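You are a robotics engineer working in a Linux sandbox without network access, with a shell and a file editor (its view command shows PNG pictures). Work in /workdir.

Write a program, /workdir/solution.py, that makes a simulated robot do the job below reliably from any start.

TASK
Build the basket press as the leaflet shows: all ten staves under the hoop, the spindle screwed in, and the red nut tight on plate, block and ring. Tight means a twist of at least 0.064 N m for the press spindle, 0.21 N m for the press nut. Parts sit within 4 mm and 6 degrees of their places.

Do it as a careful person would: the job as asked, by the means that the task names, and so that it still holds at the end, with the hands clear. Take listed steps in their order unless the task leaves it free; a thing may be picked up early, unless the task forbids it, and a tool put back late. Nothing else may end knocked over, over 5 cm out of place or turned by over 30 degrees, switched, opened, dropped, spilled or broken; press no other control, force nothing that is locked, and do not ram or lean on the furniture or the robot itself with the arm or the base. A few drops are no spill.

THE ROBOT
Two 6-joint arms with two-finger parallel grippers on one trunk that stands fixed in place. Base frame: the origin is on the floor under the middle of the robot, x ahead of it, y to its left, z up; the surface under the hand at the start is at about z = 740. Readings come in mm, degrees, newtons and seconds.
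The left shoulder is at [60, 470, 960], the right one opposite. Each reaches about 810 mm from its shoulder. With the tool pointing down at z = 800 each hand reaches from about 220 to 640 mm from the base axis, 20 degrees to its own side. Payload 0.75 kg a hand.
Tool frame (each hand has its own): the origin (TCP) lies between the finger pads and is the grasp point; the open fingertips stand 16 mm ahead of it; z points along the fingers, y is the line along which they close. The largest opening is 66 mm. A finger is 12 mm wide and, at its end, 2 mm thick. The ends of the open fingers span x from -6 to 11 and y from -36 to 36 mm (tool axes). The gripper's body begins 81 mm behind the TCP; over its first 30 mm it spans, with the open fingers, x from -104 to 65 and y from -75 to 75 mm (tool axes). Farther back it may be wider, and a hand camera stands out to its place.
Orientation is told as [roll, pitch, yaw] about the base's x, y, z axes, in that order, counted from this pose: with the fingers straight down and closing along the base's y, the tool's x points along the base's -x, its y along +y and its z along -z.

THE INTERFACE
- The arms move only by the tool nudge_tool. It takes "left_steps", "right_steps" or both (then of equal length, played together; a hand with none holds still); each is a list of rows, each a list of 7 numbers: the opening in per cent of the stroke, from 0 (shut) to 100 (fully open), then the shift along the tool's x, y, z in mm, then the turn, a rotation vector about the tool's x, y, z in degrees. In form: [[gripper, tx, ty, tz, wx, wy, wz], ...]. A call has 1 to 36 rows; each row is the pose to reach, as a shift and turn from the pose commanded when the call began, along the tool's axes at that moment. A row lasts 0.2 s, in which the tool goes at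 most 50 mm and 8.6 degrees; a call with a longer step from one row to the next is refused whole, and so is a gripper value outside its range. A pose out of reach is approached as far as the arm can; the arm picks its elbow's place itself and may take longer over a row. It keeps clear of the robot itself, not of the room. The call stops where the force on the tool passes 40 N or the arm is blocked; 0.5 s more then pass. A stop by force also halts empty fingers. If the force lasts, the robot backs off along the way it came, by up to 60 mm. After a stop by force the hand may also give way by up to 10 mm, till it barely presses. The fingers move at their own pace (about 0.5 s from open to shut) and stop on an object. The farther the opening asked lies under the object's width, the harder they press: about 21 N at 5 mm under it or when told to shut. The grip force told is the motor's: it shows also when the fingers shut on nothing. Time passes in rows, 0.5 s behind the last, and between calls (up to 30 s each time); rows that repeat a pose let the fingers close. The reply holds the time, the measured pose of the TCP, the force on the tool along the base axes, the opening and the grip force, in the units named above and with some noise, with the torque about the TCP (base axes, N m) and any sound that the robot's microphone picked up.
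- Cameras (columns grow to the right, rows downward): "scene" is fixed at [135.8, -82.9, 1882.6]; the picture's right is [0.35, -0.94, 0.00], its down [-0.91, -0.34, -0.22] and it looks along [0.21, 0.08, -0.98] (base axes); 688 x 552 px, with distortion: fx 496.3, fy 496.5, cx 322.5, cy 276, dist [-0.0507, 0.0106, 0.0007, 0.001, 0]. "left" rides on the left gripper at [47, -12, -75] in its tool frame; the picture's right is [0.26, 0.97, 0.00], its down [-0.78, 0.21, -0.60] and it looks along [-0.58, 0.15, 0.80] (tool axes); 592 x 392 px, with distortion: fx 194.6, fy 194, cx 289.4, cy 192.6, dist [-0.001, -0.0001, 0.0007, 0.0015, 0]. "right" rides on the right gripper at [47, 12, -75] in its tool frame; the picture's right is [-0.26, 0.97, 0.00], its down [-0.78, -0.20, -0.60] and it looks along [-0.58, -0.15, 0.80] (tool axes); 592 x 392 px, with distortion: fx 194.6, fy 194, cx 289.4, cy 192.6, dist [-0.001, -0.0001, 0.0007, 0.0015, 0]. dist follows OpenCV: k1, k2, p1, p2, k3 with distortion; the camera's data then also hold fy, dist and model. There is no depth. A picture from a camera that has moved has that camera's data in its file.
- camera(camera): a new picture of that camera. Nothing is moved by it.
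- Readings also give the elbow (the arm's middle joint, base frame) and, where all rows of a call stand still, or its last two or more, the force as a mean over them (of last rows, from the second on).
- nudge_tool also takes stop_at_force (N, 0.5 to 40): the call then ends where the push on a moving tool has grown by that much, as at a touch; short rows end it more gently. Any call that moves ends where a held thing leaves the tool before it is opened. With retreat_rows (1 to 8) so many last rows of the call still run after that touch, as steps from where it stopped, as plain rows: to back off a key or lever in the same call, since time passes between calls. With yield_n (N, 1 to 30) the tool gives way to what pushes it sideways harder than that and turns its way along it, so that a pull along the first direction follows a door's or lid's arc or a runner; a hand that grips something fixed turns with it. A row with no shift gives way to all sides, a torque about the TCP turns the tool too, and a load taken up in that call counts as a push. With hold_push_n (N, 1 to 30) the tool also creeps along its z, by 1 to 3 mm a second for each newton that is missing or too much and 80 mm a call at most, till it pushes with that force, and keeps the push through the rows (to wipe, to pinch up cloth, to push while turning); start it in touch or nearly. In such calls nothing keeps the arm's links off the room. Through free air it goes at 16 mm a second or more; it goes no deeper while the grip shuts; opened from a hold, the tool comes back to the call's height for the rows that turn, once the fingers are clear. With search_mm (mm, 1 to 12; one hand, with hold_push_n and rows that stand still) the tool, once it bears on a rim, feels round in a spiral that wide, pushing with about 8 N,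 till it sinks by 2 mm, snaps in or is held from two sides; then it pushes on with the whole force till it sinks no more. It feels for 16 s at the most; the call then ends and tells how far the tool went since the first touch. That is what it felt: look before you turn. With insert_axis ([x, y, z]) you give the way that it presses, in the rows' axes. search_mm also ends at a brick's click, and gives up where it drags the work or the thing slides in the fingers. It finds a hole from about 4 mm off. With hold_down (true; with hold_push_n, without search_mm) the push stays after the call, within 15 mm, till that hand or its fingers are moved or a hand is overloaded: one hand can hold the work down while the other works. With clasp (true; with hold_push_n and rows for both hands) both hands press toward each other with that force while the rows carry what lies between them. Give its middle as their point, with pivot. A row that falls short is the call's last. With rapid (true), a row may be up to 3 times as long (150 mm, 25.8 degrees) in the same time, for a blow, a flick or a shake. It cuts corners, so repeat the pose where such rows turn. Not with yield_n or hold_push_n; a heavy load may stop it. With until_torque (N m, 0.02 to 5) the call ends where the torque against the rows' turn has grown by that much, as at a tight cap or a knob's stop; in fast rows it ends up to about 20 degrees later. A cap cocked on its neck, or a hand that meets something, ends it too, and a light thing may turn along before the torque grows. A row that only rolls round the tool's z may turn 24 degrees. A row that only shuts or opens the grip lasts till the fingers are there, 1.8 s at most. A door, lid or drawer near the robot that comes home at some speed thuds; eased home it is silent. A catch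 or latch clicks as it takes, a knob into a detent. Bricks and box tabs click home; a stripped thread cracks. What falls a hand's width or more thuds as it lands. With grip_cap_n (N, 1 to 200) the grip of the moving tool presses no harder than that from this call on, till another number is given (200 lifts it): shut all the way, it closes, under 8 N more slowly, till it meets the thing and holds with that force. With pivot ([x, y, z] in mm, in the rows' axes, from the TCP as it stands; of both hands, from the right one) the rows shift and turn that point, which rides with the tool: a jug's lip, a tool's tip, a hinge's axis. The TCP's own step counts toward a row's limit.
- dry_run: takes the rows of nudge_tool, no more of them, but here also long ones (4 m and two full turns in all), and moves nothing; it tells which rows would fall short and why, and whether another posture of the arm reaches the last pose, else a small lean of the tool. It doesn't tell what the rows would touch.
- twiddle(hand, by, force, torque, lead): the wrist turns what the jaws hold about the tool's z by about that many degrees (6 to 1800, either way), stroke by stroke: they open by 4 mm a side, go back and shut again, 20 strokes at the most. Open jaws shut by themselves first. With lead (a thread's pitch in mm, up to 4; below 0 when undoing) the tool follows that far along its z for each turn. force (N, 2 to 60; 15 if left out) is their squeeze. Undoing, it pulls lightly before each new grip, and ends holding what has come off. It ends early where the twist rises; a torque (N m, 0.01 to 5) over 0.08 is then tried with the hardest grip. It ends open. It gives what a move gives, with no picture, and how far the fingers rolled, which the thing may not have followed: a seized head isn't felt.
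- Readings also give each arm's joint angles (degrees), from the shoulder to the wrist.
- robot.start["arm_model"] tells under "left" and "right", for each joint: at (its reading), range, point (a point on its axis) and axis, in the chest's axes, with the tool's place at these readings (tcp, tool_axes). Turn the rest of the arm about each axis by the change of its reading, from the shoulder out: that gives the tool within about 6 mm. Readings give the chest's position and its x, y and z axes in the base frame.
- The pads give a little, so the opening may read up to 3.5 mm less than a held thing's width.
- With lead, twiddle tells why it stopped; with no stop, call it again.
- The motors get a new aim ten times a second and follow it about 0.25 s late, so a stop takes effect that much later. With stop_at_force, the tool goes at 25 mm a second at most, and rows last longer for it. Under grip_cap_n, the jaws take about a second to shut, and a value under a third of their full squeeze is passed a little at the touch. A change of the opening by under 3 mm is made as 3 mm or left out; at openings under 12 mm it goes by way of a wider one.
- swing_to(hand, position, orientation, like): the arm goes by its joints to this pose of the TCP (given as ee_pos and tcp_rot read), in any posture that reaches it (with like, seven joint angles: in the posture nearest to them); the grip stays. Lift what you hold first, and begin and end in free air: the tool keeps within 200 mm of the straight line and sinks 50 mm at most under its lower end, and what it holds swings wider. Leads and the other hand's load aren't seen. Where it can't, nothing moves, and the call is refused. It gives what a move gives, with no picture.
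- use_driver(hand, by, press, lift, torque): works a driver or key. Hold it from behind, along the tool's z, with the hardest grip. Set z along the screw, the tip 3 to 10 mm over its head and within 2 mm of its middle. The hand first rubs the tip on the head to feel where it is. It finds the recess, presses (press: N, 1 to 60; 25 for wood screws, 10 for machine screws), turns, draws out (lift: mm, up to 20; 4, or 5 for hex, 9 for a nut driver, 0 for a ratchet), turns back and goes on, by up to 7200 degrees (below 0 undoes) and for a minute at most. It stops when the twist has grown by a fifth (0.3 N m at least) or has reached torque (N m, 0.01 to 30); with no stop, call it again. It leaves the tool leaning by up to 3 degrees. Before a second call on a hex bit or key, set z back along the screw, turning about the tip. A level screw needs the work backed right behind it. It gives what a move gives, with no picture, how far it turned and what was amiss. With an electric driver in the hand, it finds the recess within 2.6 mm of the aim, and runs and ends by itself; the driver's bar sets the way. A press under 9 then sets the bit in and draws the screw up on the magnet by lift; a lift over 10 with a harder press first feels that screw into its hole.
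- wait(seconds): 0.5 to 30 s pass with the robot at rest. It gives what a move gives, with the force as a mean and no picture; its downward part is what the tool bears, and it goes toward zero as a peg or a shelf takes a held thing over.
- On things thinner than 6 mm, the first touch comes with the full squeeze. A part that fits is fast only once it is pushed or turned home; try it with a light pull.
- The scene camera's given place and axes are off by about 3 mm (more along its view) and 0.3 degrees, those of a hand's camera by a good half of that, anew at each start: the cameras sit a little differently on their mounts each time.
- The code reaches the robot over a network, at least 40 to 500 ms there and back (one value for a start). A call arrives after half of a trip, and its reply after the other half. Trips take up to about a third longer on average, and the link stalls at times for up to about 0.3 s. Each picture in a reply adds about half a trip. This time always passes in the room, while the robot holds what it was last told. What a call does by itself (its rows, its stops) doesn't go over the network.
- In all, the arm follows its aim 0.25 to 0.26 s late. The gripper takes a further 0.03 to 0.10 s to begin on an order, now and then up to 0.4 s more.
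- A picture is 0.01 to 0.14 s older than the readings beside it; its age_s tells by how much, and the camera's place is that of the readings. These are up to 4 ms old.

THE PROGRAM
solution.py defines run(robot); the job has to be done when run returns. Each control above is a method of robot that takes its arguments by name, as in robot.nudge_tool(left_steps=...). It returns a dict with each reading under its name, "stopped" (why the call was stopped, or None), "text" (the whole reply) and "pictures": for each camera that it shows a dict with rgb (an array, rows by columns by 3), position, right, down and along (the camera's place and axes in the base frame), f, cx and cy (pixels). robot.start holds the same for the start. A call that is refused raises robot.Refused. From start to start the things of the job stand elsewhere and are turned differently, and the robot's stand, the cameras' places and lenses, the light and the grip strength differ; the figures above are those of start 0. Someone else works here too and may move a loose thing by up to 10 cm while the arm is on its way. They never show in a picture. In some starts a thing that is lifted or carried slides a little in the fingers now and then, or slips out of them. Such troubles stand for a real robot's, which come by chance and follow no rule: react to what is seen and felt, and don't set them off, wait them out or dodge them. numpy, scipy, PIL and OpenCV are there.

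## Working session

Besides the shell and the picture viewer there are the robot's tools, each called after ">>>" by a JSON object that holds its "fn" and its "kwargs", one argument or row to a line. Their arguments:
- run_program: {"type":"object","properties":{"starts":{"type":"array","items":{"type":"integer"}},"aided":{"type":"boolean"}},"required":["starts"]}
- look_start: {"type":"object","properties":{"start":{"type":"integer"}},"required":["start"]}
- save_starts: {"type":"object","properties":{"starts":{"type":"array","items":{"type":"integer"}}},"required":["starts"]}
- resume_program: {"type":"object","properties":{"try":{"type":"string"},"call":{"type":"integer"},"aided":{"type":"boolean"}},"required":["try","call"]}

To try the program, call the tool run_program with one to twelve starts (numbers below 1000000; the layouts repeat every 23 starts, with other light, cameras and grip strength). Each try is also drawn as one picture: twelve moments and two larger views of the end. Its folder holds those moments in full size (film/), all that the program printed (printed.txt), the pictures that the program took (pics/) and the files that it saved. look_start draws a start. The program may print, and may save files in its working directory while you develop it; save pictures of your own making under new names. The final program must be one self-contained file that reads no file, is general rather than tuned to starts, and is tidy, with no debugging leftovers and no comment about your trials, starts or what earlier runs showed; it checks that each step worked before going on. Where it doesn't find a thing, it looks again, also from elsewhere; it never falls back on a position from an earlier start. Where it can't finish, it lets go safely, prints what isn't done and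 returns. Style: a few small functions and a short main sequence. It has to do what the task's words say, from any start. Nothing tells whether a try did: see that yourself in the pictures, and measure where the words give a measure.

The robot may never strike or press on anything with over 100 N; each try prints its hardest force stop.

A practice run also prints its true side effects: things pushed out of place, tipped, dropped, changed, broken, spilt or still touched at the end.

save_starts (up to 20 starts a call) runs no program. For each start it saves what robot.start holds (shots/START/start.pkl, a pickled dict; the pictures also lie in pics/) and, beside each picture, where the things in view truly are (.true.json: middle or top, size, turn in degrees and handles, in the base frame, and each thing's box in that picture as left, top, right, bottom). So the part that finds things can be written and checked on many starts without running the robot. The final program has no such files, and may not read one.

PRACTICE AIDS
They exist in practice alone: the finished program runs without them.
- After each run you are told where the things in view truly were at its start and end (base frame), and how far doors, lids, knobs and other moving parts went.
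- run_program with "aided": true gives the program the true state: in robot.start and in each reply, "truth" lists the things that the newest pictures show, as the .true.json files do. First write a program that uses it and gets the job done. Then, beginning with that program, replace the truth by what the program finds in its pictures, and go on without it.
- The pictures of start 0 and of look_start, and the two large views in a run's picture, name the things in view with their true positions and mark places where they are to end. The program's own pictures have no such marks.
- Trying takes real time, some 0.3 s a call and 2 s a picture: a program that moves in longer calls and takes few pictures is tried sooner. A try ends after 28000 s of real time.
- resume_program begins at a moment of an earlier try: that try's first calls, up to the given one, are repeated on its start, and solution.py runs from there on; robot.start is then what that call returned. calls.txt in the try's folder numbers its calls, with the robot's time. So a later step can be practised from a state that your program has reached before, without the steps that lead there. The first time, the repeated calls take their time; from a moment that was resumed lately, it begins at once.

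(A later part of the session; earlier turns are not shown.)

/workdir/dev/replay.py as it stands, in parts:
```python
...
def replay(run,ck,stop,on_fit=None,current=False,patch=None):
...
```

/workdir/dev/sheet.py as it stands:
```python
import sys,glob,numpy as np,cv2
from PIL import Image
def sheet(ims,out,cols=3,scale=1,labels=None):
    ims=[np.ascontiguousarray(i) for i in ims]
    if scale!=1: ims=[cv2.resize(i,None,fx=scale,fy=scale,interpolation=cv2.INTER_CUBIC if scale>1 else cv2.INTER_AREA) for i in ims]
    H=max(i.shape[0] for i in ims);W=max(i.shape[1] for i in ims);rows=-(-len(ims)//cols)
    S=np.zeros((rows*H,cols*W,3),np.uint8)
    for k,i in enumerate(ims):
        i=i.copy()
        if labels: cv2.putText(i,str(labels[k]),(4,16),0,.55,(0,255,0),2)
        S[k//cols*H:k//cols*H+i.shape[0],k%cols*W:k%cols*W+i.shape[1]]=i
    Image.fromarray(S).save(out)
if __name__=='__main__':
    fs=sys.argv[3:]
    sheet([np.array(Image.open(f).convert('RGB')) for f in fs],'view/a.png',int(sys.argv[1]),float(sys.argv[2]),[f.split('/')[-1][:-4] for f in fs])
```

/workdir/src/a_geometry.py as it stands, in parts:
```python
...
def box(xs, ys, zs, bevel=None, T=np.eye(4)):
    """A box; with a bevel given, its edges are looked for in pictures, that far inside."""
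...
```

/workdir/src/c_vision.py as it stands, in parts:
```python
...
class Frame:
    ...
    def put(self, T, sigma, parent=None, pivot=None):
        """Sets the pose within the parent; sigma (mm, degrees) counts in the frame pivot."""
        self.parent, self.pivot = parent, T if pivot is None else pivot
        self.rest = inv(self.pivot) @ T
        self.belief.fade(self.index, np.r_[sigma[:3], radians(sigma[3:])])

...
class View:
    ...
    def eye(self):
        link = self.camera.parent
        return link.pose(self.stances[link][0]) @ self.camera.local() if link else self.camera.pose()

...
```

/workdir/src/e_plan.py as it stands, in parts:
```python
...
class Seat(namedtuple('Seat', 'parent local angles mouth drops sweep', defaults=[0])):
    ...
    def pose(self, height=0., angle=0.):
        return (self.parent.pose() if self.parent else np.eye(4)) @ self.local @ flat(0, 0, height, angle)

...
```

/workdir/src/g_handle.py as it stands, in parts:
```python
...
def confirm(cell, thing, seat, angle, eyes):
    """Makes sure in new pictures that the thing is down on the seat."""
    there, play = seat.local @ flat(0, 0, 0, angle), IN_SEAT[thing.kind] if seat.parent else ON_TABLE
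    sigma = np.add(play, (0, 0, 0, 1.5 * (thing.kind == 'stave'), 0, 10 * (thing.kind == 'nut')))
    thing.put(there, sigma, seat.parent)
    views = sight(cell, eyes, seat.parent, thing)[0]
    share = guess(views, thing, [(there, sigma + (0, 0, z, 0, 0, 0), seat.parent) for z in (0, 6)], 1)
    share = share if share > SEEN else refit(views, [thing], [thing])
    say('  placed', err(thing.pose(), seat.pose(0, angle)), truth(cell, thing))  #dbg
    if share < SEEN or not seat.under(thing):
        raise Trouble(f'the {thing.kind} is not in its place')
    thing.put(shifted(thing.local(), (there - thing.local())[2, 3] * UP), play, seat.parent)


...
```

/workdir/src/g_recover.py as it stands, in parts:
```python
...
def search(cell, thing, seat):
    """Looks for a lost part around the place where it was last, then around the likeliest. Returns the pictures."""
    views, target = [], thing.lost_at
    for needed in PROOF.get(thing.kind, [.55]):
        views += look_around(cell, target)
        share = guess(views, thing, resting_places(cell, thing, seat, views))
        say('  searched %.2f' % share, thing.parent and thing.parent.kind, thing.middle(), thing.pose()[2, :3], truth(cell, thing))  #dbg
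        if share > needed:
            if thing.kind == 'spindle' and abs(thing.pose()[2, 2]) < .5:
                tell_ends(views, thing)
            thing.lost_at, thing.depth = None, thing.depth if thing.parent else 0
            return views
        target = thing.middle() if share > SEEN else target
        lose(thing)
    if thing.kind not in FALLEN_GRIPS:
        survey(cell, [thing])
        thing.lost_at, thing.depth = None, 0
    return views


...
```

View /workdir/view/a.png

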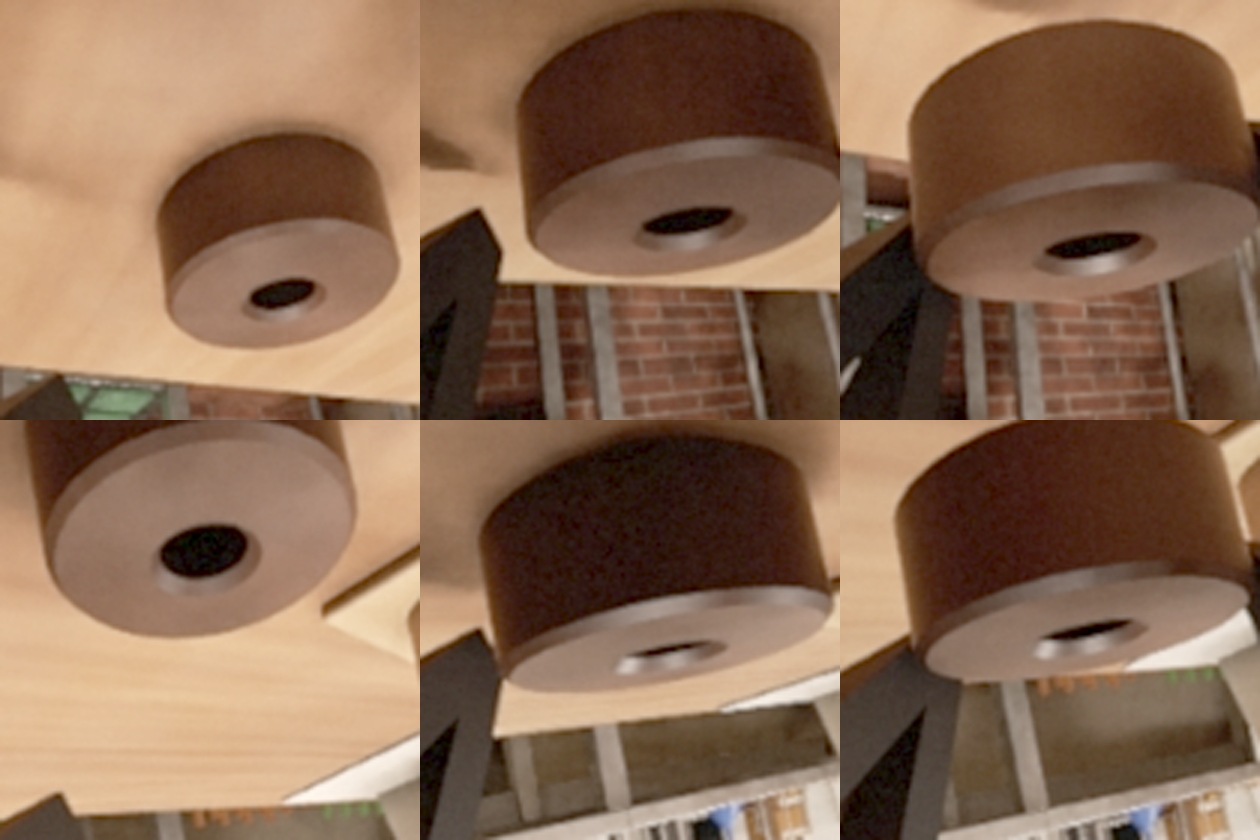

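```bash
cd /workdir/dev; export OMP_NUM_THREADS=1 OPENBLAS_NUM_THREADS=1; cat > y26.py <<'E'
"y26.py RUN:CALL...: shares of both ways up after a slip, in the first look's views and the survey's"
from replay import *
import io,contextlib
for a in sys.argv[1:]:
    run,ck=a.split(':');ck=int(ck);box={};out=[]
    def patch(ns):
        la,fd=ns['look_around'],ns['find']
        def look_around(cell,target):
            box['v']=la(cell,target);return box['v']
        def find(cell,thing,views):
            ok=fd(cell,thing,views)
            if ok:
                b=cell.belief;x,P=b.x,b.P;T=thing.pose();F=ns['pose'](ns['rot'](0,np.pi),thing.body.high*ns['UP'])
                for name in ('v','s'):
                    vs=box.get('v',[]) if name=='v' else views
                    for G in (np.eye(4),F):
                        b.x,b.P=x,P;thing.put(T@G,ns['ON_TABLE'],None,T);s=ns['fit_all'](vs,[thing])
                        out.append('%s%.2f(%s)'%(name,s,' '.join('%.0f/%d'%(100*v.last.share,len(v.last.found)) for v in vs if v.last)))
                out.append(thing.kind);raise Stop
            return ok
        ns['look_around'],ns['find']=look_around,find
    with contextlib.redirect_stdout(io.StringIO()): replay(run,ck,ck+200,patch=patch)
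    print(a,*out,sep='\n  ',flush=True)
E
(python3 y26.py 052_start94:989 040_start38:890 > /tmp/ws0.txt 2>&1 & python3 y26.py 048_start83:538 044_start55:517 047_start75:$(grep "TROUBLE the nut" ../runs/047_start75/o.txt | awk '{print $1}') > /tmp/ws1.txt 2>&1; wait); cat /tmp/ws0.txt /tmp/ws1.txt | cut -c1-150
```

```text
052_start94:989
  v0.56(32/44 53/32 64/42 62/32 0/44 64/47 75/32)
  v0.58(47/30 50/26 67/30 65/20 0/34 59/29 81/21)
  s0.51(20/44 70/23 68/50 59/32)
  s0.61(43/30 88/16 78/37 50/20)
  nut
040_start38:890
048_start83:538
  v0.89(92/79 98/86 86/80 100/88 56/62 95/84 91/86)
  v0.76(74/70 95/74 70/69 84/76 59/49 74/72 74/77)
  s0.94(94/79 98/90 91/11 98/89 92/108 94/63)
  s0.78(79/70 85/74 91/11 74/74 74/96 81/53)
  hoop
044_start55:517
  v0.85(93/75 98/90 94/85 58/84 78/97 92/97)
  v0.69(84/64 81/78 75/76 47/72 60/94 75/83)
  s0.92(83/46 90/106 97/69 99/94)
  s0.77(74/38 76/100 81/58 80/92)
  hoop
047_start75:890
  v0.00()
  v0.00()
  s0.68(80/20 62/42 76/33 71/24)
  s0.73(75/12 75/28 81/21 78/18)
  nut
```

```bash
cd /workdir; ls src dev | head -120; wc -l src/*
```

```text
dev:
B0.pkl
C0.pkl
V.pkl
V2.pkl
__pycache__
ba.py
ba2.py
ba3.py
basepos.py
body.py
build.py
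cov.py
cov2.py
crop.py
ctl.py
ctl2.py
dims.py
dims2.py
drift.py
dry.py
ed.py
exp.py
fake.py
falls.py
g1.py
g2.py
g3.py
grab.py
kin.py
lean.py
lean2.py
lean3.py
lib.py
lint.py
logbot.py
lost
mont.py
mont2.py
moved.py
moves.py
o.py
places.json
rd.py
rep.py
replay.py
rob.py
scenes.py
sheet.py
short.py
sv.py
t1.py
t10.py
t11.py
t12.py
t13.py
t14.py
t15.py
t16.py
t17.py
t18.py
t19.py
t2.py
t20.py
t21.py
t22.py
t3.py
t4.py
t5.py
t6.py
t7.py
t8.py
t9.py
tab.py
tail.py
tilt.py
track.py
tries.py
tune.py
tune2.py
u1.py
u2.py
u3.py
u4.py
u5.py
u6.py
u7.py
u8.py
u9.py
v1.py
v2.py
vis.py
w0.py
w1.py
w2.py
w3.py
w4.py
wp.py
ws.py
ws2.py
ws3.py
x_body.py
x_centre.py
x_drop.py
x_one.py
x_slant.py
x_slip.py
y1.py
y10.py
y11.py
y12.py
y13.py
y14.py
y15.py
y16.py
y17.py
y18.py
y19.py
y2.py
y20.py
   225 src/a_geometry.py
    90 src/b_models.py
   381 src/c_vision.py
   194 src/d_robot.py
   298 src/e_plan.py
    58 src/e_travel.py
   126 src/f_fallen.py
   163 src/f_survey.py
   253 src/g_handle.py
   119 src/g_install.py
   116 src/g_recover.py
    62 src/g_shove.py
   170 src/h_screw.py
   134 src/i_main.py
  2389 total
```

```bash
cd /workdir; cat src/a_geometry.py src/b_models.py
```

```text
"""Builds the basket press: ten staves, hoop, spindle, plate, block, ring and nut.

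Every part has a small solid model. A Kalman filter fits the models' edges to the
pictures and so learns both where things are and how each arm errs. A planner picks
hand, grip and path against the same models. Units: mm, radians, newtons.
"""
from collections import defaultdict, namedtuple
from contextlib import suppress
from copy import copy
from functools import lru_cache
from itertools import islice, pairwise, product

import cv2
import numpy as np
from numpy import cos, pi, radians, sin
from numpy.linalg import norm
from scipy.fft import fft2, ifft2
from scipy.ndimage import gaussian_filter
from scipy.optimize import least_squares
from scipy.spatial import ConvexHull
from scipy.spatial.transform import Rotation

# ---------------------------------------------------------------- poses and kinematics

UP = np.array([0, 0, 1.])
DOWNWARD = np.diag([-1., 1, -1])
SHOULDER = {'left': np.array([60., 470, 960]), 'right': np.array([60., -470, 960])}
JOINT_SIGN = {'left': np.array([-1., 1, 1, -1, 1, -1]), 'right': np.ones(6)}
JOINT_AXIS = [2, 1, 1, 2, 1, 2]
JOINT_OFFSET = [(0, 0, 0), (0, 0, 0), (59.55, 0, 300), (0, 0, 200), (0, 0, 100), (0, 0, 105)]
JOINT_LOW, JOINT_HIGH = radians([-120, -80, 26, -150, 10, -162]), radians([120, 67, 160, 150, 120, 162])
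HAND_LENGTH = 199.75


def rot(axis, angle):
    c, s = cos(angle), sin(angle)
    return np.array([[[1, 0, 0], [0, c, -s], [0, s, c]], [[c, 0, s], [0, 1, 0], [-s, 0, c]],
                     [[c, -s, 0], [s, c, 0], [0, 0, 1]]][axis], float)


def pose(R=None, p=(0, 0, 0)):
    T = np.eye(4)
    T[:3, 3] = p
    if R is not None:
        T[:3, :3] = R
    return T


def flat(x, y, z, yaw=0.):
    return pose(rot(2, yaw), (x, y, z))


def twist(x):
    return pose(cv2.Rodrigues(np.array(x[3:], float))[0], x[:3])


def inv(T):
    return pose(T[:3, :3].T, -T[:3, :3].T @ T[:3, 3])


def tf(T, points):
    return np.asarray(points) @ T[:3, :3].T + T[:3, 3]


def shifted(T, by):
    return pose(T[:3, :3], T[:3, 3] + by)


def rotvec(R):
    return Rotation.from_matrix(R).as_rotvec()


def unit(v):
    return v / norm(v)


def heading(v):
    return np.arctan2(v[1], v[0])


def blend(A, B, s):
    turn = twist(np.r_[0, 0, 0, s * rotvec(A[:3, :3].T @ B[:3, :3])])
    return shifted(A @ turn, s * (B[:3, 3] - A[:3, 3]))


def leaning(azimuth, tilt, roll=0.):
    """Tool axes for fingers that lean by tilt from straight down toward azimuth."""
    return rot(2, azimuth) @ rot(1, -tilt) @ DOWNWARD @ rot(2, roll)


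def frames(side, q):
    """The six joint frames and, last, the tool frame."""
    out = [pose(p=SHOULDER[side])]
    for axis, offset, angle in zip(JOINT_AXIS, JOINT_OFFSET, q):
        out.append(out[-1] @ pose(rot(axis, angle), offset))
    return out[1:] + [out[-1] @ pose(p=(0, 0, HAND_LENGTH - 105))]


def fk(side, q):
    return frames(side, q)[-1]


def jacobian(side, q, point=None):
    chain = frames(side, q)
    point = chain[-1][:3, 3] if point is None else point
    axes = np.array([f[:3, a] for f, a in zip(chain, JOINT_AXIS)])
    return np.c_[np.cross(axes, point - np.array([f[:3, 3] for f in chain[:6]])), axes].T


def ik(side, T):
    """Joint angles for a tool pose, with elbow up and wrist bent forward; None if out of reach."""
    wrist = T[:3, 3] - HAND_LENGTH * T[:3, 2] - SHOULDER[side]
    upper, kink = norm(JOINT_OFFSET[2]), np.arctan2(JOINT_OFFSET[2][0], 300)
    c = (wrist @ wrist - upper ** 2 - 300 ** 2) / (600 * upper)
    if abs(c) > 1:
        return None
    bend = np.arccos(c)
    lift = np.arctan2(norm(wrist[:2]), wrist[2]) - np.arctan2(300 * sin(bend), upper + 300 * c) - kink
    M = (rot(2, heading(wrist)) @ rot(1, lift + bend + kink)).T @ T[:3, :3]
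    return np.array([heading(wrist), lift, bend + kink, heading(M[:, 2]), np.arccos(np.clip(M[2, 2], -1, 1)),
                     np.arctan2(M[2, 1], -M[2, 0])])


def gravity_load(side, q):
    """The torque of the arm's weight on each joint, in units of hand weight times metres."""
    chain = frames(side, q)
    elbow, wrist, hand, load = chain[2][:3, 3], chain[4][:3, 3], tf(chain[5], (-21, 0, 0)), np.zeros(6)
    for joints, centre, mass in ((2, elbow, .87), (4, wrist, 1.73), (6, hand, 1)):
        for j in range(joints):
            lever, axis = centre - chain[j][:3, 3], chain[j][:3, JOINT_AXIS[j]]
            load[j] += mass * (lever[0] * axis[1] - lever[1] * axis[0]) / 1000
    return load


# ---------------------------------------------------------------- solids

def line_points(a, b, spacing):
    return np.linspace(a, b, int(norm(np.subtract(b, a)) / spacing) + 2)


def circle_points(radius, z, n):
    a = np.linspace(0, 2 * pi, n + 1)
    return np.c_[radius * cos(a), radius * sin(a), np.full(n + 1, z)]


class Hull:
    """A convex solid. Its edges are polylines that may show in a picture."""

    def __init__(self, corners, edges=()):
        hull = ConvexHull(corners)
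        self.planes, self.lines = np.unique(hull.equations.round(5), axis=0), list(edges)
        ends = [hull.points[np.intersect1d(hull.simplices[i], hull.simplices[j])]
                for i, around in enumerate(hull.neighbors) for j in around
                if i < j and hull.equations[i, :3] @ hull.equations[j, :3] < .9999]
        self.cloud = np.vstack([line_points(a, b, 5) for a, b in ends])

    def distance(self, points):
        return (points @ self.planes[:, :3].T + self.planes[:, 3]).max(1)

    def hides(self, eye, points, pad):
        rate = (points - eye) @ self.planes[:, :3].T + 1e-9
        t = (pad - self.planes[:, :3] @ eye - self.planes[:, 3]) / rate
        return np.where(rate < 0, t, 0).max(1).clip(0) < np.where(rate > 0, t, 1).min(1).clip(None, 1)

    def edges(self, eye):
        return self.lines


def box(xs, ys, zs, bevel=None, T=np.eye(4)):
    """A box; with a bevel given, its edges are looked for in pictures, that far inside."""
    edges = []
    if bevel is not None:
        inner = tf(T, list(product(*[(a + bevel, b - bevel) for a, b in (xs, ys, zs)])))
        edges = [inner[[i, i + step]] for step in (1, 2, 4) for i in range(8) if not i & step]
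    return Hull(tf(T, list(product(xs, ys, zs))), edges)


class Tube:
    """A cylinder along the z of T, with a bore. Rims are its circles (radius, z) that show."""

    def __init__(self, radius, bottom, top, bore=0., rims=None, sides=True, T=np.eye(4)):
        self.radius, self.bottom, self.top, self.bore, self.sides = radius, bottom, top, bore, sides
        self.T, self.back = T, inv(T)
        radii = [radius, bore] if bore else [radius]
        self.rims = list(product(radii, (bottom, top))) if rims is None else rims
        levels = np.linspace(bottom, top, int((top - bottom) / 12) + 2)
        self.cloud = tf(T, np.vstack([circle_points(r, z, int(r) + 6) for r in radii for z in levels]))

    def distance(self, points):
        x, y, z = tf(self.back, points).T
        r = np.hypot(x, y)
        return np.max([r - self.radius, (self.bore or -1e3) - r, z - self.top, self.bottom - z], axis=0)

    def hides(self, eye, points, pad):
        eye = tf(self.back, eye)
        d = tf(self.back, points) - eye + 1e-9
        a, b = (d[:, :2] ** 2).sum(1), d[:, :2] @ eye[:2]
        root = np.sqrt((b * b - a * (eye[:2] @ eye[:2] - (self.radius + pad) ** 2)).clip(0))
        low, high = np.sort([(z - eye[2]) / d[:, 2] for z in (self.bottom - pad, self.top + pad)], axis=0)
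        t0, t1 = np.maximum(low, (-b - root) / a).clip(0), np.minimum(high, (-b + root) / a).clip(None, 1)
        widest = np.maximum(*[norm(eye[:2] + t[:, None] * d[:, :2], axis=1) for t in (t0, t1)])
        return (t0 < t1) & (widest > self.bore - pad)

    def edges(self, eye):
        eye = tf(self.back, eye)
        lines = [circle_points(r, z, 72) for r, z in self.rims]
        if self.sides and norm(eye[:2]) > self.radius:
            spread = np.arccos(self.radius / norm(eye[:2]))
            for a in heading(eye) + np.array([spread, -spread]):
                lines.append([(self.radius * cos(a), self.radius * sin(a), z) for z in (self.bottom, self.top)])
        return [tf(self.T, line) for line in lines]


class Body:
    """Solids that move as one."""

    def __init__(self, *solids):
        self.solids = solids
        self.cloud = np.vstack([s.cloud for s in solids])
        self.low, self.high = self.cloud.min(0), self.cloud.max(0)
        self.middle, self.radius = (self.low + self.high) / 2, norm(self.high - self.low) / 2

    def distance(self, points, limit):
        points = points[((points > self.low - limit) & (points < self.high + limit)).all(1)]
        return min(limit, *(s.distance(points).min() for s in self.solids)) if len(points) else limit
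# ---------------------------------------------------------------- the parts (origin: middle of the foot)

TABLE = 740.
FLOOR, COLLAR = 42., 60.          # heights above the table of the base's floor and of its pocket mouths
POCKETS = [flat(0, 0, 0, radians(a)) @ flat(56.6, 0, FLOOR, pi / 2) for a in range(0, 360, 36)]
SLOTS = [flat(x, y, 10) for y in (-40, 40) for x in (-84, -42, 0, 42, 84)]


def outline(xs, ys, z, T=np.eye(4)):
    corners = tf(T, [(xs[0], ys[0], z), (xs[1], ys[0], z), (xs[1], ys[1], z), (xs[0], ys[1], z)])
    return [corners[[i - 1, i]] for i in range(4)]


def base_body():
    marks = outline((-85.5, -72.1), (-27.9, 27.9), FLOOR)
    for pocket in POCKETS:
        marks += outline((-15.07, 15.07), (-6.45, 6.45), COLLAR - FLOOR, pocket)
    return Body(Tube(92, 0, FLOOR, rims=[(5, FLOOR)], sides=False),
                Tube(100, 30, 58.5, 94.2, rims=[(100, 58.5), (94.2, 58.5)], sides=False),
                Tube(69, FLOOR, COLLAR, 47.5, rims=[], sides=False),
                Hull(list(product((-118, -90), (-5, 5), (33, 51))), marks),
                *[box((85, 110), (-13, 13), (0, 10), T=flat(0, 0, 0, radians(a))) for a in (0, 120, 240)])


def rack_body():
    dividers = [[(x + d, y - 5.8, 28), (x + d, y + 5.8, 28)]
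                for x, d, y in product((-63, -21, 21, 63), (-6, 6), (-40, 40))]
    return Body(Hull(list(product((-112, 112), (-65, 65), (0, 9))), dividers), box((-112, 112), (-65, 65), (0, 10), 0),
                *[box((-107.5, 107.5), (y - 4.1, y + 4.1), (10, 28), 0) for y in (-50, -30, 30, 50)])


def stave_body():
    loops = [outline((-14 + d, 14 - d), (-5 + d, 5 - d), z) for d, z in ((2.3, 0), (.15, 2.8), (.15, 97.2), (2.3, 100))]
    uprights = [np.array([low[0], high[0]]) for low, high in zip(loops[1], loops[2])]
    return Body(Hull(np.vstack(sum(loops, [])), sum(loops, uprights)))


def nut_body():
    across = pose(rot(1, pi / 2), (0, 0, 17.5))
    wings = [Tube(5, a, b, rims=[], T=across) for a, b in ((-40, -15), (15, 40))]
    balls = [Tube(7.3, a, b, rims=[], sides=False, T=across) for a, b in ((-53, -39), (39, 53))]
    return Body(Tube(15, 0, 26, 7, rims=[(14.7, .3), (15, 24.5), (13.6, 26), (7, 26)]), *wings, *balls)


def leaflet_body(left=208):
    face = np.array([(0, left, 0), (0, -208, 0), (145, -208, 265), (145, left, 265)])
    return Body(Hull(np.r_[face, face * (0, 1, 0) + (200, 0, 0)], [face[[i - 1, i]] for i in range(4)]))


BODIES = {
    'base': base_body(),
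    'leaflet': leaflet_body(),
    'rack': rack_body(),
    'stave': stave_body(),
    'hoop': Body(Tube(68.2, 0, 19, 64.5, rims=[(68.1, 0), (68.1, 19)]),
                 Tube(68.2, 15, 19, 52.4, rims=[(52.4, 19)], sides=False)),
    'holder': Body(box((-31.5, 31.5), (-31.5, 31.5), (0, 6), 0),
                   Tube(19.5, 6, 40, 8.5, rims=[(19.5, 6), (19.5, 40), (8.5, 40)])),
    'spindle': Body(Tube(4, 0, 9, rims=[(4, 0)]), Tube(6.85, 9, 72, rims=[(6.85, 9)]), Tube(6.6, 72, 142, rims=[]),
                    Tube(5, 142, 146, rims=[(4.5, 146)], sides=False)),
    'plate': Body(Tube(46, 0, 12, 7.5, rims=[(46, 0), (46, 12)]),
                  Tube(20.8, 12, 88, 7.5, rims=[(20.8, 12), (20.8, 86), (18.8, 88), (7.3, 88)])),
    'block': Body(Tube(26, 0, 22, 7.6, rims=[(25.6, .3), (25.4, 21.6), (8.3, 21.6)])),
    'ring': Body(Tube(18, 0, 10, 7.8, rims=[(17.8, .2), (17.6, 9.8), (9.8, 10), (7.8, 1)])),
    'nut': nut_body(),
}

# ---------------------------------------------------------------- the robot's shape

PAD, TIP = (-4, 10), 16           # the ends of the fingers along the tool's x and z
PADS = pose(p=(3, 0, 8))          # the middle of the patch that holds a part
FINGER = np.array([*product(PAD, (0, 2.5), [TIP + .5]), (21, 2, -38), (21, 19, -38),
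                   *product((-23, 24), (2, 26), [-57])])
PALM = Body(box((-28, 28), (-78, 78), (-102, -69)), box((-109, -25), (-27, 27), (-135, -77)),
            box((25, 69), (-34, 34), (-108, -68)), box((-32, 32), (-40, 40), (-225, -100)))
FOREARM = Body(box((-32, 32), (-36, 36), (-20, 300)))
UPPER_ARM = Body(box((-35, 75), (-45, 45), (0, 330)))
STAND = Body(box((0, 178), (-600, 600), (TABLE, 838))), np.eye(4)


@lru_cache(None)
def fingers(opening):
    knuckle = np.array(list(product((-25, 29), (2, 27), (-70, -48))))
    return Body(*[Hull((part + (0, opening / 2, 0)) * (1, s, 1)) for part in (FINGER, knuckle) for s in (1, -1)])


def arm_bodies(side, q, opening, tool=None):
    chain = frames(side, q)
    tool = chain[-1] if tool is None else tool
    return [(fingers(round(opening)), tool), (PALM, tool), (FOREARM, chain[2]), (UPPER_ARM, chain[1])]
```

```bash
cd /workdir; cat src/c_vision.py
```

```text
# ---------------------------------------------------------------- what is known, and how well

NOWHERE = flat(5000, 0, TABLE)
SEEN = .45                        # the share of a thing's edges that proves it to be there

# How far things may be off: mm along x, y, z, and degrees about them.
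ON_TABLE, IN_HAND = (2.5, 2.5, .1, .05, .05, 2), (1.2, .3, 1.2, .5, 1.5, .5)
IN_SEAT = defaultdict(lambda: (.4, .4, .1, .2, .2, .3), stave=(.3, .3, .1, .8, .3, .4), hoop=(2, 2, .1, .2, .2, .3))


def adjoint(T):
    """Turns a small motion given in the frame T into one about the base's origin."""
    R = T[:3, :3]
    return np.block([[R, np.cross(T[:3, 3], R.T).T], [np.zeros((3, 3)), R]])


class Belief:
    """Mean and covariance of all the small errors."""

    def __init__(self):
        self.x, self.P = np.zeros(0), np.zeros((0, 0))

    def add(self, size):
        self.x, self.P = np.pad(self.x, (0, size)), np.pad(self.P, (0, size))
        return np.arange(len(self.x) - size, len(self.x))

    def fade(self, index, sigma, keep=0.):
        """Keeps only that share of what was known of these errors."""
        factor = np.ones(len(self.x))
        factor[index] = keep
        self.x, self.P = self.x * factor, self.P * np.outer(factor, factor)
        self.loosen(index, np.sqrt(1 - keep ** 2) * sigma)

    def loosen(self, index, sigma):
        self.P = self.P.copy()
        self.P[index, index] += np.square(sigma)


class Frame:
    """A pose that is known up to a small error, alone or riding on a parent."""

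    def __init__(self, belief):
        self.belief, self.index = belief, belief.add(6)
        self.parent = self.pivot = self.rest = None

    def put(self, T, sigma, parent=None, pivot=None):
        """Sets the pose within the parent; sigma (mm, degrees) counts in the frame pivot."""
        self.parent, self.pivot = parent, T if pivot is None else pivot
        self.rest = inv(self.pivot) @ T
        self.belief.fade(self.index, np.r_[sigma[:3], radians(sigma[3:])])

    def local(self):
        return self.pivot @ twist(self.belief.x[self.index]) @ self.rest

    def pose(self):
        return self.parent.pose() @ self.local() if self.parent else self.local()

    def motion(self):
        """How this frame moves with each error."""
        M = self.parent.motion() if self.parent else np.zeros((6, len(self.belief.x)))
        M[:, self.index] += adjoint(self.pose() @ inv(self.rest))
        return M


class Thing(Frame):
    """Something on the table, in a hand, or standing by its depth in a parent thing."""

    def __init__(self, belief, kind):
        super().__init__(belief)
        self.kind, self.body, self.depth = kind, BODIES[kind], 0.
        self.grip = self.lost_at = None

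    def middle(self):
        return tf(self.pose(), self.body.middle)

    def upright(self):
        return abs(self.pose()[2, 2]) > .98

    def loosen(self, scale):
        """Allows for its having moved a little in the ways that its support lets it."""
        sigma = IN_HAND if isinstance(self.parent, Linkage) else IN_SEAT[self.kind] if self.parent else ON_TABLE
        self.belief.loosen(self.index, scale * np.r_[sigma[:3], radians(sigma[3:])])


class Linkage:
    """Where a hand truly is: joints have offsets, bend under load and have play."""
    SIGMA = radians([.4, .5, .6, 1.2, 2, 1.5, .2, .3, 8, 8, 25, .4, .4, .4])
    STRAY = np.r_[.5, .5, .5, radians([.25, .25, .3])]

    def __init__(self, belief, side, q):
        self.belief, self.side, self.q = belief, side, q
        self.index, self.stray = belief.add(14), belief.add(6)
        belief.fade(self.index, self.SIGMA)
        belief.fade(self.stray, self.STRAY)

    def note(self, q):
        self.belief.fade(self.stray, self.STRAY, np.exp(-norm(q - self.q) / .8))
        self.q = q

    def loosen(self, scale):
        """Allows for the hand having moved within the wrist's play."""
        self.belief.loosen(self.stray, scale * self.STRAY)

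    def doubt(self, q):
        """How unsure the hand's place is at these readings."""
        A = (jacobian(self.side, q) * np.c_[[1, 1, 1, 100, 100, 100]]) @ self.basis(q)
        return np.trace(A @ self.belief.P[np.ix_(self.index, self.index)] @ A.T) ** .5

    def basis(self, q):
        load = gravity_load(self.side, q)
        return np.c_[np.eye(6), np.diag(load)[:, 1:], np.diag(np.tanh(load / [1, 1, 1, .01, .01, .004]))[:, 3:]]

    def pose(self, q=None):
        q, x = self.q if q is None else q, self.belief.x
        wrist = pose(p=(0, 0, -HAND_LENGTH))
        return fk(self.side, q + self.basis(q) @ x[self.index]) @ wrist @ twist(x[self.stray]) @ inv(wrist)

    def motion(self):
        M = np.zeros((6, len(self.belief.x)))
        M[:, self.index] = jacobian(self.side, self.q, np.zeros(3)) @ self.basis(self.q)
        M[:, self.stray] = adjoint(self.pose() @ pose(p=(0, 0, -HAND_LENGTH)))
        return M

    def solve(self, T):
        """The joint readings at which the tool truly stands at T, or None."""
        q = ik(self.side, T @ inv(self.pose()) @ fk(self.side, self.q))
        q = ik(self.side, T) if q is None else q
        for _ in range(2):
            if q is not None:
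                q = ik(self.side, T @ inv(self.pose(q)) @ fk(self.side, q))
        return q if q is not None and (q > JOINT_LOW).all() and (q < JOINT_HIGH).all() else None

    def nearest(self, T):
        """As solve, but at the edge of the reach it lets the tool lean a little."""
        def miss(q):
            off = inv(T) @ self.pose(q)
            return np.r_[off[:3, 3], 30 * rotvec(off[:3, :3])]

        if (q := self.solve(T)) is not None:
            return q
        fit = least_squares(miss, self.q.clip(JOINT_LOW, JOINT_HIGH), bounds=(JOINT_LOW, JOINT_HIGH))
        return fit.x if norm(fit.fun) < 3 else None


# ---------------------------------------------------------------- pictures

def camera_pose(picture):
    axes = np.array([picture['right'], picture['down'], picture['along']]).T
    return pose(Rotation.from_matrix(axes).as_matrix(), picture['position'])


def normals(pieces):
    across = (pieces[:, 2] - pieces[:, 0])[:, ::-1] * [1, -1]
    return across / norm(across, axis=1, keepdims=True)


Fit = namedtuple('Fit', 'share count surprise uv normal offset found owner eye')


class View:
    """One picture, with the frame of its camera, the things about, and each arm's joints and opening."""

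    def __init__(self, picture, camera, things, stances):
        self.picture, self.camera, self.things, self.stances = picture, camera, things, stances
        self.last, self.tag = None, picture.get('tag', ('s', 0))  #dbg
        self.image = cv2.GaussianBlur(picture['rgb'].astype(np.float32), (0, 0), .6)

    def eye(self):
        link = self.camera.parent
        return link.pose(self.stances[link][0]) @ self.camera.local() if link else self.camera.pose()

    def occluders(self):
        found = [(thing.body, thing.pose(), thing) for thing in self.things]
        for link, (q, opening) in self.stances.items():
            bodies = arm_bodies(link.side, q, opening, link.pose(q))
            found += [(body, T, link) for body, T in bodies[:1 if link is self.camera.parent else None]]
        return found

    def project(self, points, C):
        p, local = self.picture, tf(inv(C), points)
        x, y = (np.where(local[..., 2] > 1, local[..., i] / np.maximum(local[..., 2], 1), 9) for i in (0, 1))
        k1, k2, p1, p2, _ = p['dist']
        r = np.minimum(x * x + y * y, 4)
        radial = 1 + k1 * r + k2 * r * r
        return np.stack([p['f'] * (x * radial + 2 * p1 * x * y + p2 * (r + 2 * x * x)) + p['cx'],
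                         p['fy'] * (y * radial + p1 * (r + 2 * y * y) + 2 * p2 * x * y) + p['cy']], -1)

    def rays(self, uv):
        """The directions, in the camera's frame, in which these pixels look."""
        p = self.picture
        lens = np.array([[p['f'], 0, p['cx']], [0, p['fy'], p['cy']], [0, 0, 1]])
        return np.c_[cv2.undistortPoints(uv[:, None], lens, np.array(p['dist']))[:, 0], np.ones(len(uv))]

    def inside(self, uv, margin=3):
        return ((uv > margin) & (uv < np.array(self.image.shape[1::-1]) - 1 - margin)).all(-1)

    def sample(self, uv):
        maps = uv.reshape(len(uv), -1, 2).astype(np.float32)
        colours = cv2.remap(self.image, maps, None, cv2.INTER_CUBIC, borderMode=cv2.BORDER_REPLICATE)
        return colours.reshape(*uv.shape[:-1], -1)

    def pieces(self, body, T, C, length=7):
        """Short pieces of the edges that the body doesn't hide itself: three points each, in its frame."""
        eye, out = tf(inv(T), C[:3, 3]), [np.zeros((0, 3, 3))]
        for line in (line for solid in body.solids for line in solid.edges(eye)):
            line = np.linspace(*line, 13) if len(line) == 2 else line
            uv = self.project(tf(T, line), C)
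            shown = self.inside(uv, -60)
            run = np.cumsum([0, *norm(np.diff(uv, axis=0), axis=1) * (shown[1:] & shown[:-1])])
            if run[-1] > 2:
                n = int(np.clip(run[-1] / length + .5, 1, 60))
                at = (np.arange(n)[:, None] + .5) / n * run[-1] + np.array([-.28, 0, .28]) * min(run[-1] / n, 10)
                out.append(np.stack([np.interp(at, run, line[:, i]) for i in range(3)], -1))
        out = np.vstack(out)
        return out[~np.any([s.hides(eye, out[:, 1], -.6) for s in body.solids], axis=0)]

    def in_sight(self, points, C, screens):
        eye, seen = C[:3, 3], self.inside(self.project(points, C))
        for body, T, owner in screens:
            ray, to = points - eye, tf(T, body.middle) - eye
            along = (ray @ to / (ray * ray).sum(1)).clip(0, 1)
            near = seen & (norm(along[:, None] * ray - to, axis=1) < body.radius + 2)
            if near.any():
                pad = .8 if isinstance(owner, Linkage) else -.3
                hidden = [s.hides(tf(inv(T), eye), tf(inv(T), points[near]), pad) for s in body.solids]
                seen[near] = ~np.any(hidden, axis=0)
        return seen

    def visible(self, thing, C, screens):
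        """The middles and the pixels of the thing's pieces that nothing hides."""
        T = thing.pose()
        points = tf(T, self.pieces(thing.body, T, C))
        uv = self.project(points, C)
        length = norm(uv[:, 2] - uv[:, 0], axis=1)
        keep = self.in_sight(points[:, 1], C, [s for s in screens if s[2] is not thing]) & (length < 10)
        return points[keep, 1], uv[keep]

    def edgelets(self, things):
        """Pixels, normals, sensitivity to every error, scale (px per mm) and owner of the visible pieces."""
        C, moved, screens, out = self.camera.pose(), self.camera.motion(), self.occluders(), []
        for k, thing in enumerate(things):
            middle, uv = self.visible(thing, C, screens)
            normal = normals(uv)
            pull = ((self.project(middle[:, None] + .01 * np.eye(3), C) - uv[:, 1:2]) * normal[:, None]).sum(2) / .01
            H = np.c_[pull, np.cross(middle, pull)] @ (thing.motion() - moved)
            out.append((uv, normal, H, norm(pull, axis=1), np.full(len(uv), k)))
        return [np.concatenate(column) for column in zip(*out)]

    def contrast(self, uv, normal, reach):
        """Offsets across each piece, and the colour step there as a multiple of the least that counts."""
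        s = np.arange(-reach - .5, reach + .6, .5)
        colour = self.sample(uv[:, :, None] + s[:, None] * normal[:, None, None]).mean(1)
        return s[1:-1], norm(colour[:, 2:] - colour[:, :-2], axis=2) / (3 + .025 * colour[:, 1:-1].mean(2))

    def search(self, uv, normal, A, rng):
        """The errors, in units of sigma, under which the most pieces fall on edges."""
        power, V = np.linalg.eigh(A.T @ A / len(A))
        wide = power > max([.06, *power[-9:-8]])
        if not wide.any():
            return np.zeros(A.shape[1])
        B, V = A @ V[:, wide], V[:, wide].T
        reach = int(np.clip(3.5 * np.percentile(norm(B, axis=1), 90), 3, 40))
        step = self.contrast(uv, normal, reach)[1]
        step = step / (step + 2.5)
        step = (step - cv2.blur(step, (17, 1))).astype(np.float32)
        rows, pixel = np.arange(len(A)), 1 / np.sqrt(power[wide])
        swarm = np.r_[np.zeros((1, len(V))), rng.normal(size=(2500, len(V))) * 1.3]
        for blur, kept in ((1.2, 60), (1, 30), (.7, 15), (.4, 8), (.2, 1)):
            at = np.rint(2 * (swarm @ B.T + reach)).astype(int).clip(0, 4 * reach)
            score = cv2.GaussianBlur(step, (11, 1), 2 * blur)[rows, at].sum(1) - .2 * (swarm ** 2).sum(1)
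            best = swarm[np.argsort(-score)[:kept]]
            jitter = np.minimum(pixel * 1.2 * blur, .5)
            swarm = np.r_[best, best[rng.integers(kept, size=700)] + rng.normal(size=(700, len(V))) * jitter]
        return best[0] @ V

    def peaks(self, uv, normal):
        """For each piece the offset and strength of the nearest edge."""
        s, step = self.contrast(uv, normal, 3)
        before, here, after = step[:, :-2], step[:, 1:-1], step[:, 2:]
        merit = np.where((here >= before) & (here > after), np.sqrt(here) * np.exp(-s[1:-1] ** 2 / 3), 0)
        rows, i = np.arange(len(uv)), merit.argmax(1)
        a, b, c = before[rows, i], here[rows, i], after[rows, i]
        return s[i + 1] + (.25 * (c - a) / np.maximum(2 * b - a - c, 1e-6)).clip(-.3, .3), b * (merit[rows, i] > 0)

    def fit(self, things, least=.5, commit=True):
        """Fits the things' edges. Returns the share of them found, and learns from them if that is enough."""
        link = self.camera.parent
        if link is None:
            return self.adjust(things, least, commit)
        now = link.q
        link.note(self.stances[link][0])
        share = self.adjust(things, least, commit)
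        link.note(now)
        return share

    def adjust(self, things, least, commit):
        belief = self.camera.belief
        self.last = None  #dbg
        start, rng = belief.x, np.random.default_rng(0)
        uv, normal, H, scale, owner = self.edgelets(things)
        if len(uv) < 6:
            return None
        used = np.flatnonzero(abs(H).max(0) > 1e-6)
        values, vectors = np.linalg.eigh(belief.P[np.ix_(used, used)] * np.outer(*[abs(H[:, used]).max(0)] * 2))
        vectors, values = vectors[:, values > 1e-6], values[values > 1e-6]
        root = belief.P[:, used] @ (abs(H[:, used]).max(0)[:, None] * vectors / np.sqrt(values))
        z = self.search(uv, normal, H @ root, rng)
        for _ in range(3):
            belief.x = start + root @ z
            uv, normal, H, scale, owner = self.edgelets(things)
            if len(uv) < 6:
                belief.x = start
                return None
            offset, strength = self.peaks(uv, normal)
            A, left, spread = H @ root, offset, np.hypot(.3, .2 * scale)
            wanted, trust = offset + A @ z, strength ** 2 / (strength ** 2 + 3) / (1.5 * spread) ** 2
            for _ in range(4):
                weight = trust / (1 + (left / (1.5 * spread)) ** 2) ** 2
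                information = np.eye(len(z)) + A.T @ (weight[:, None] * A)
                z = np.linalg.solve(information, A.T @ (weight * wanted))
                left = wanted - A @ z
        found = (strength > 1) & (abs(left) < 2 * spread)
        self.last = Fit(found.mean(), found.sum(), norm(z), uv[:, 1], normal, offset, found, owner, self.camera.pose())
        belief.x = start
        if found.mean() >= least and commit:
            belief.x = start + root @ z
            belief.P = belief.P - root @ (np.eye(len(z)) - np.linalg.inv(information)) @ root.T
        return found.mean()


def fit_all(views, things, least=.5):
    """Fits the things in several pictures, the clearest first. Returns the share of their edges found."""
    if len(views) > 2:
        trials = [(view.last.count * share ** 3, view) for view in views if (share := view.fit(things, commit=False))]
        views = [view for _, view in sorted(trials, key=lambda trial: -trial[0])]
    found = [view.last.found for view in views if view.fit(things, least) is not None]
    return sum(map(sum, found)) / (sum(map(len, found)) + 5)


def refit(views, things, loose):
    """As fit_all, but takes the loose frames to have moved where that explains clearly more edges."""
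    belief, best = things[0].belief, (-1,)
    x, P = belief.x, belief.P
    tried = []  #dbg
    for scale in (0, 2, 5) if loose else (0,):
        belief.x, belief.P = x, P
        for frame in loose:
            frame.loosen(scale)
        share = fit_all(views, things)
        tried.append('%.2f' % share)  #dbg
        if share > best[0] + .08:
            best = share, belief.x, belief.P
            tried[-1] += '*'  #dbg
        if best[0] > (.55 if scale else .72):
            break
    share, belief.x, belief.P = best
    say('    fit', things[0].kind, len(things), *tried, *[v.last and '%s%d:%.2f/%d' % (v.tag[0][0], v.tag[1], v.last.share, len(v.last.found)) for v in views])  #dbg
    return share


def guess(views, thing, places, enough=.72):
    """Tries the thing at each place (the arguments of put) and leaves it at the first of those that fit best.

    Returns the share of its edges found there.
    """
    belief, best = thing.belief, (-1, (NOWHERE, ON_TABLE), thing.belief.x, thing.belief.P)
    x, P = best[2:]
    tried = []  #dbg
    for place in places:
        belief.x, belief.P = x, P
        thing.put(*place)
        share = fit_all(views, [thing])
        tried.append('%.2f' % share + '*' * int(share > best[0] + .05))  #dbg
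        if share > best[0] + .05:
            best = share, place, belief.x, belief.P
        if share > enough:
            break
    thing.put(*best[1])
    belief.x, belief.P = best[2:]
    say('    guess', thing.kind, *tried)  #dbg
    return best[0]
```

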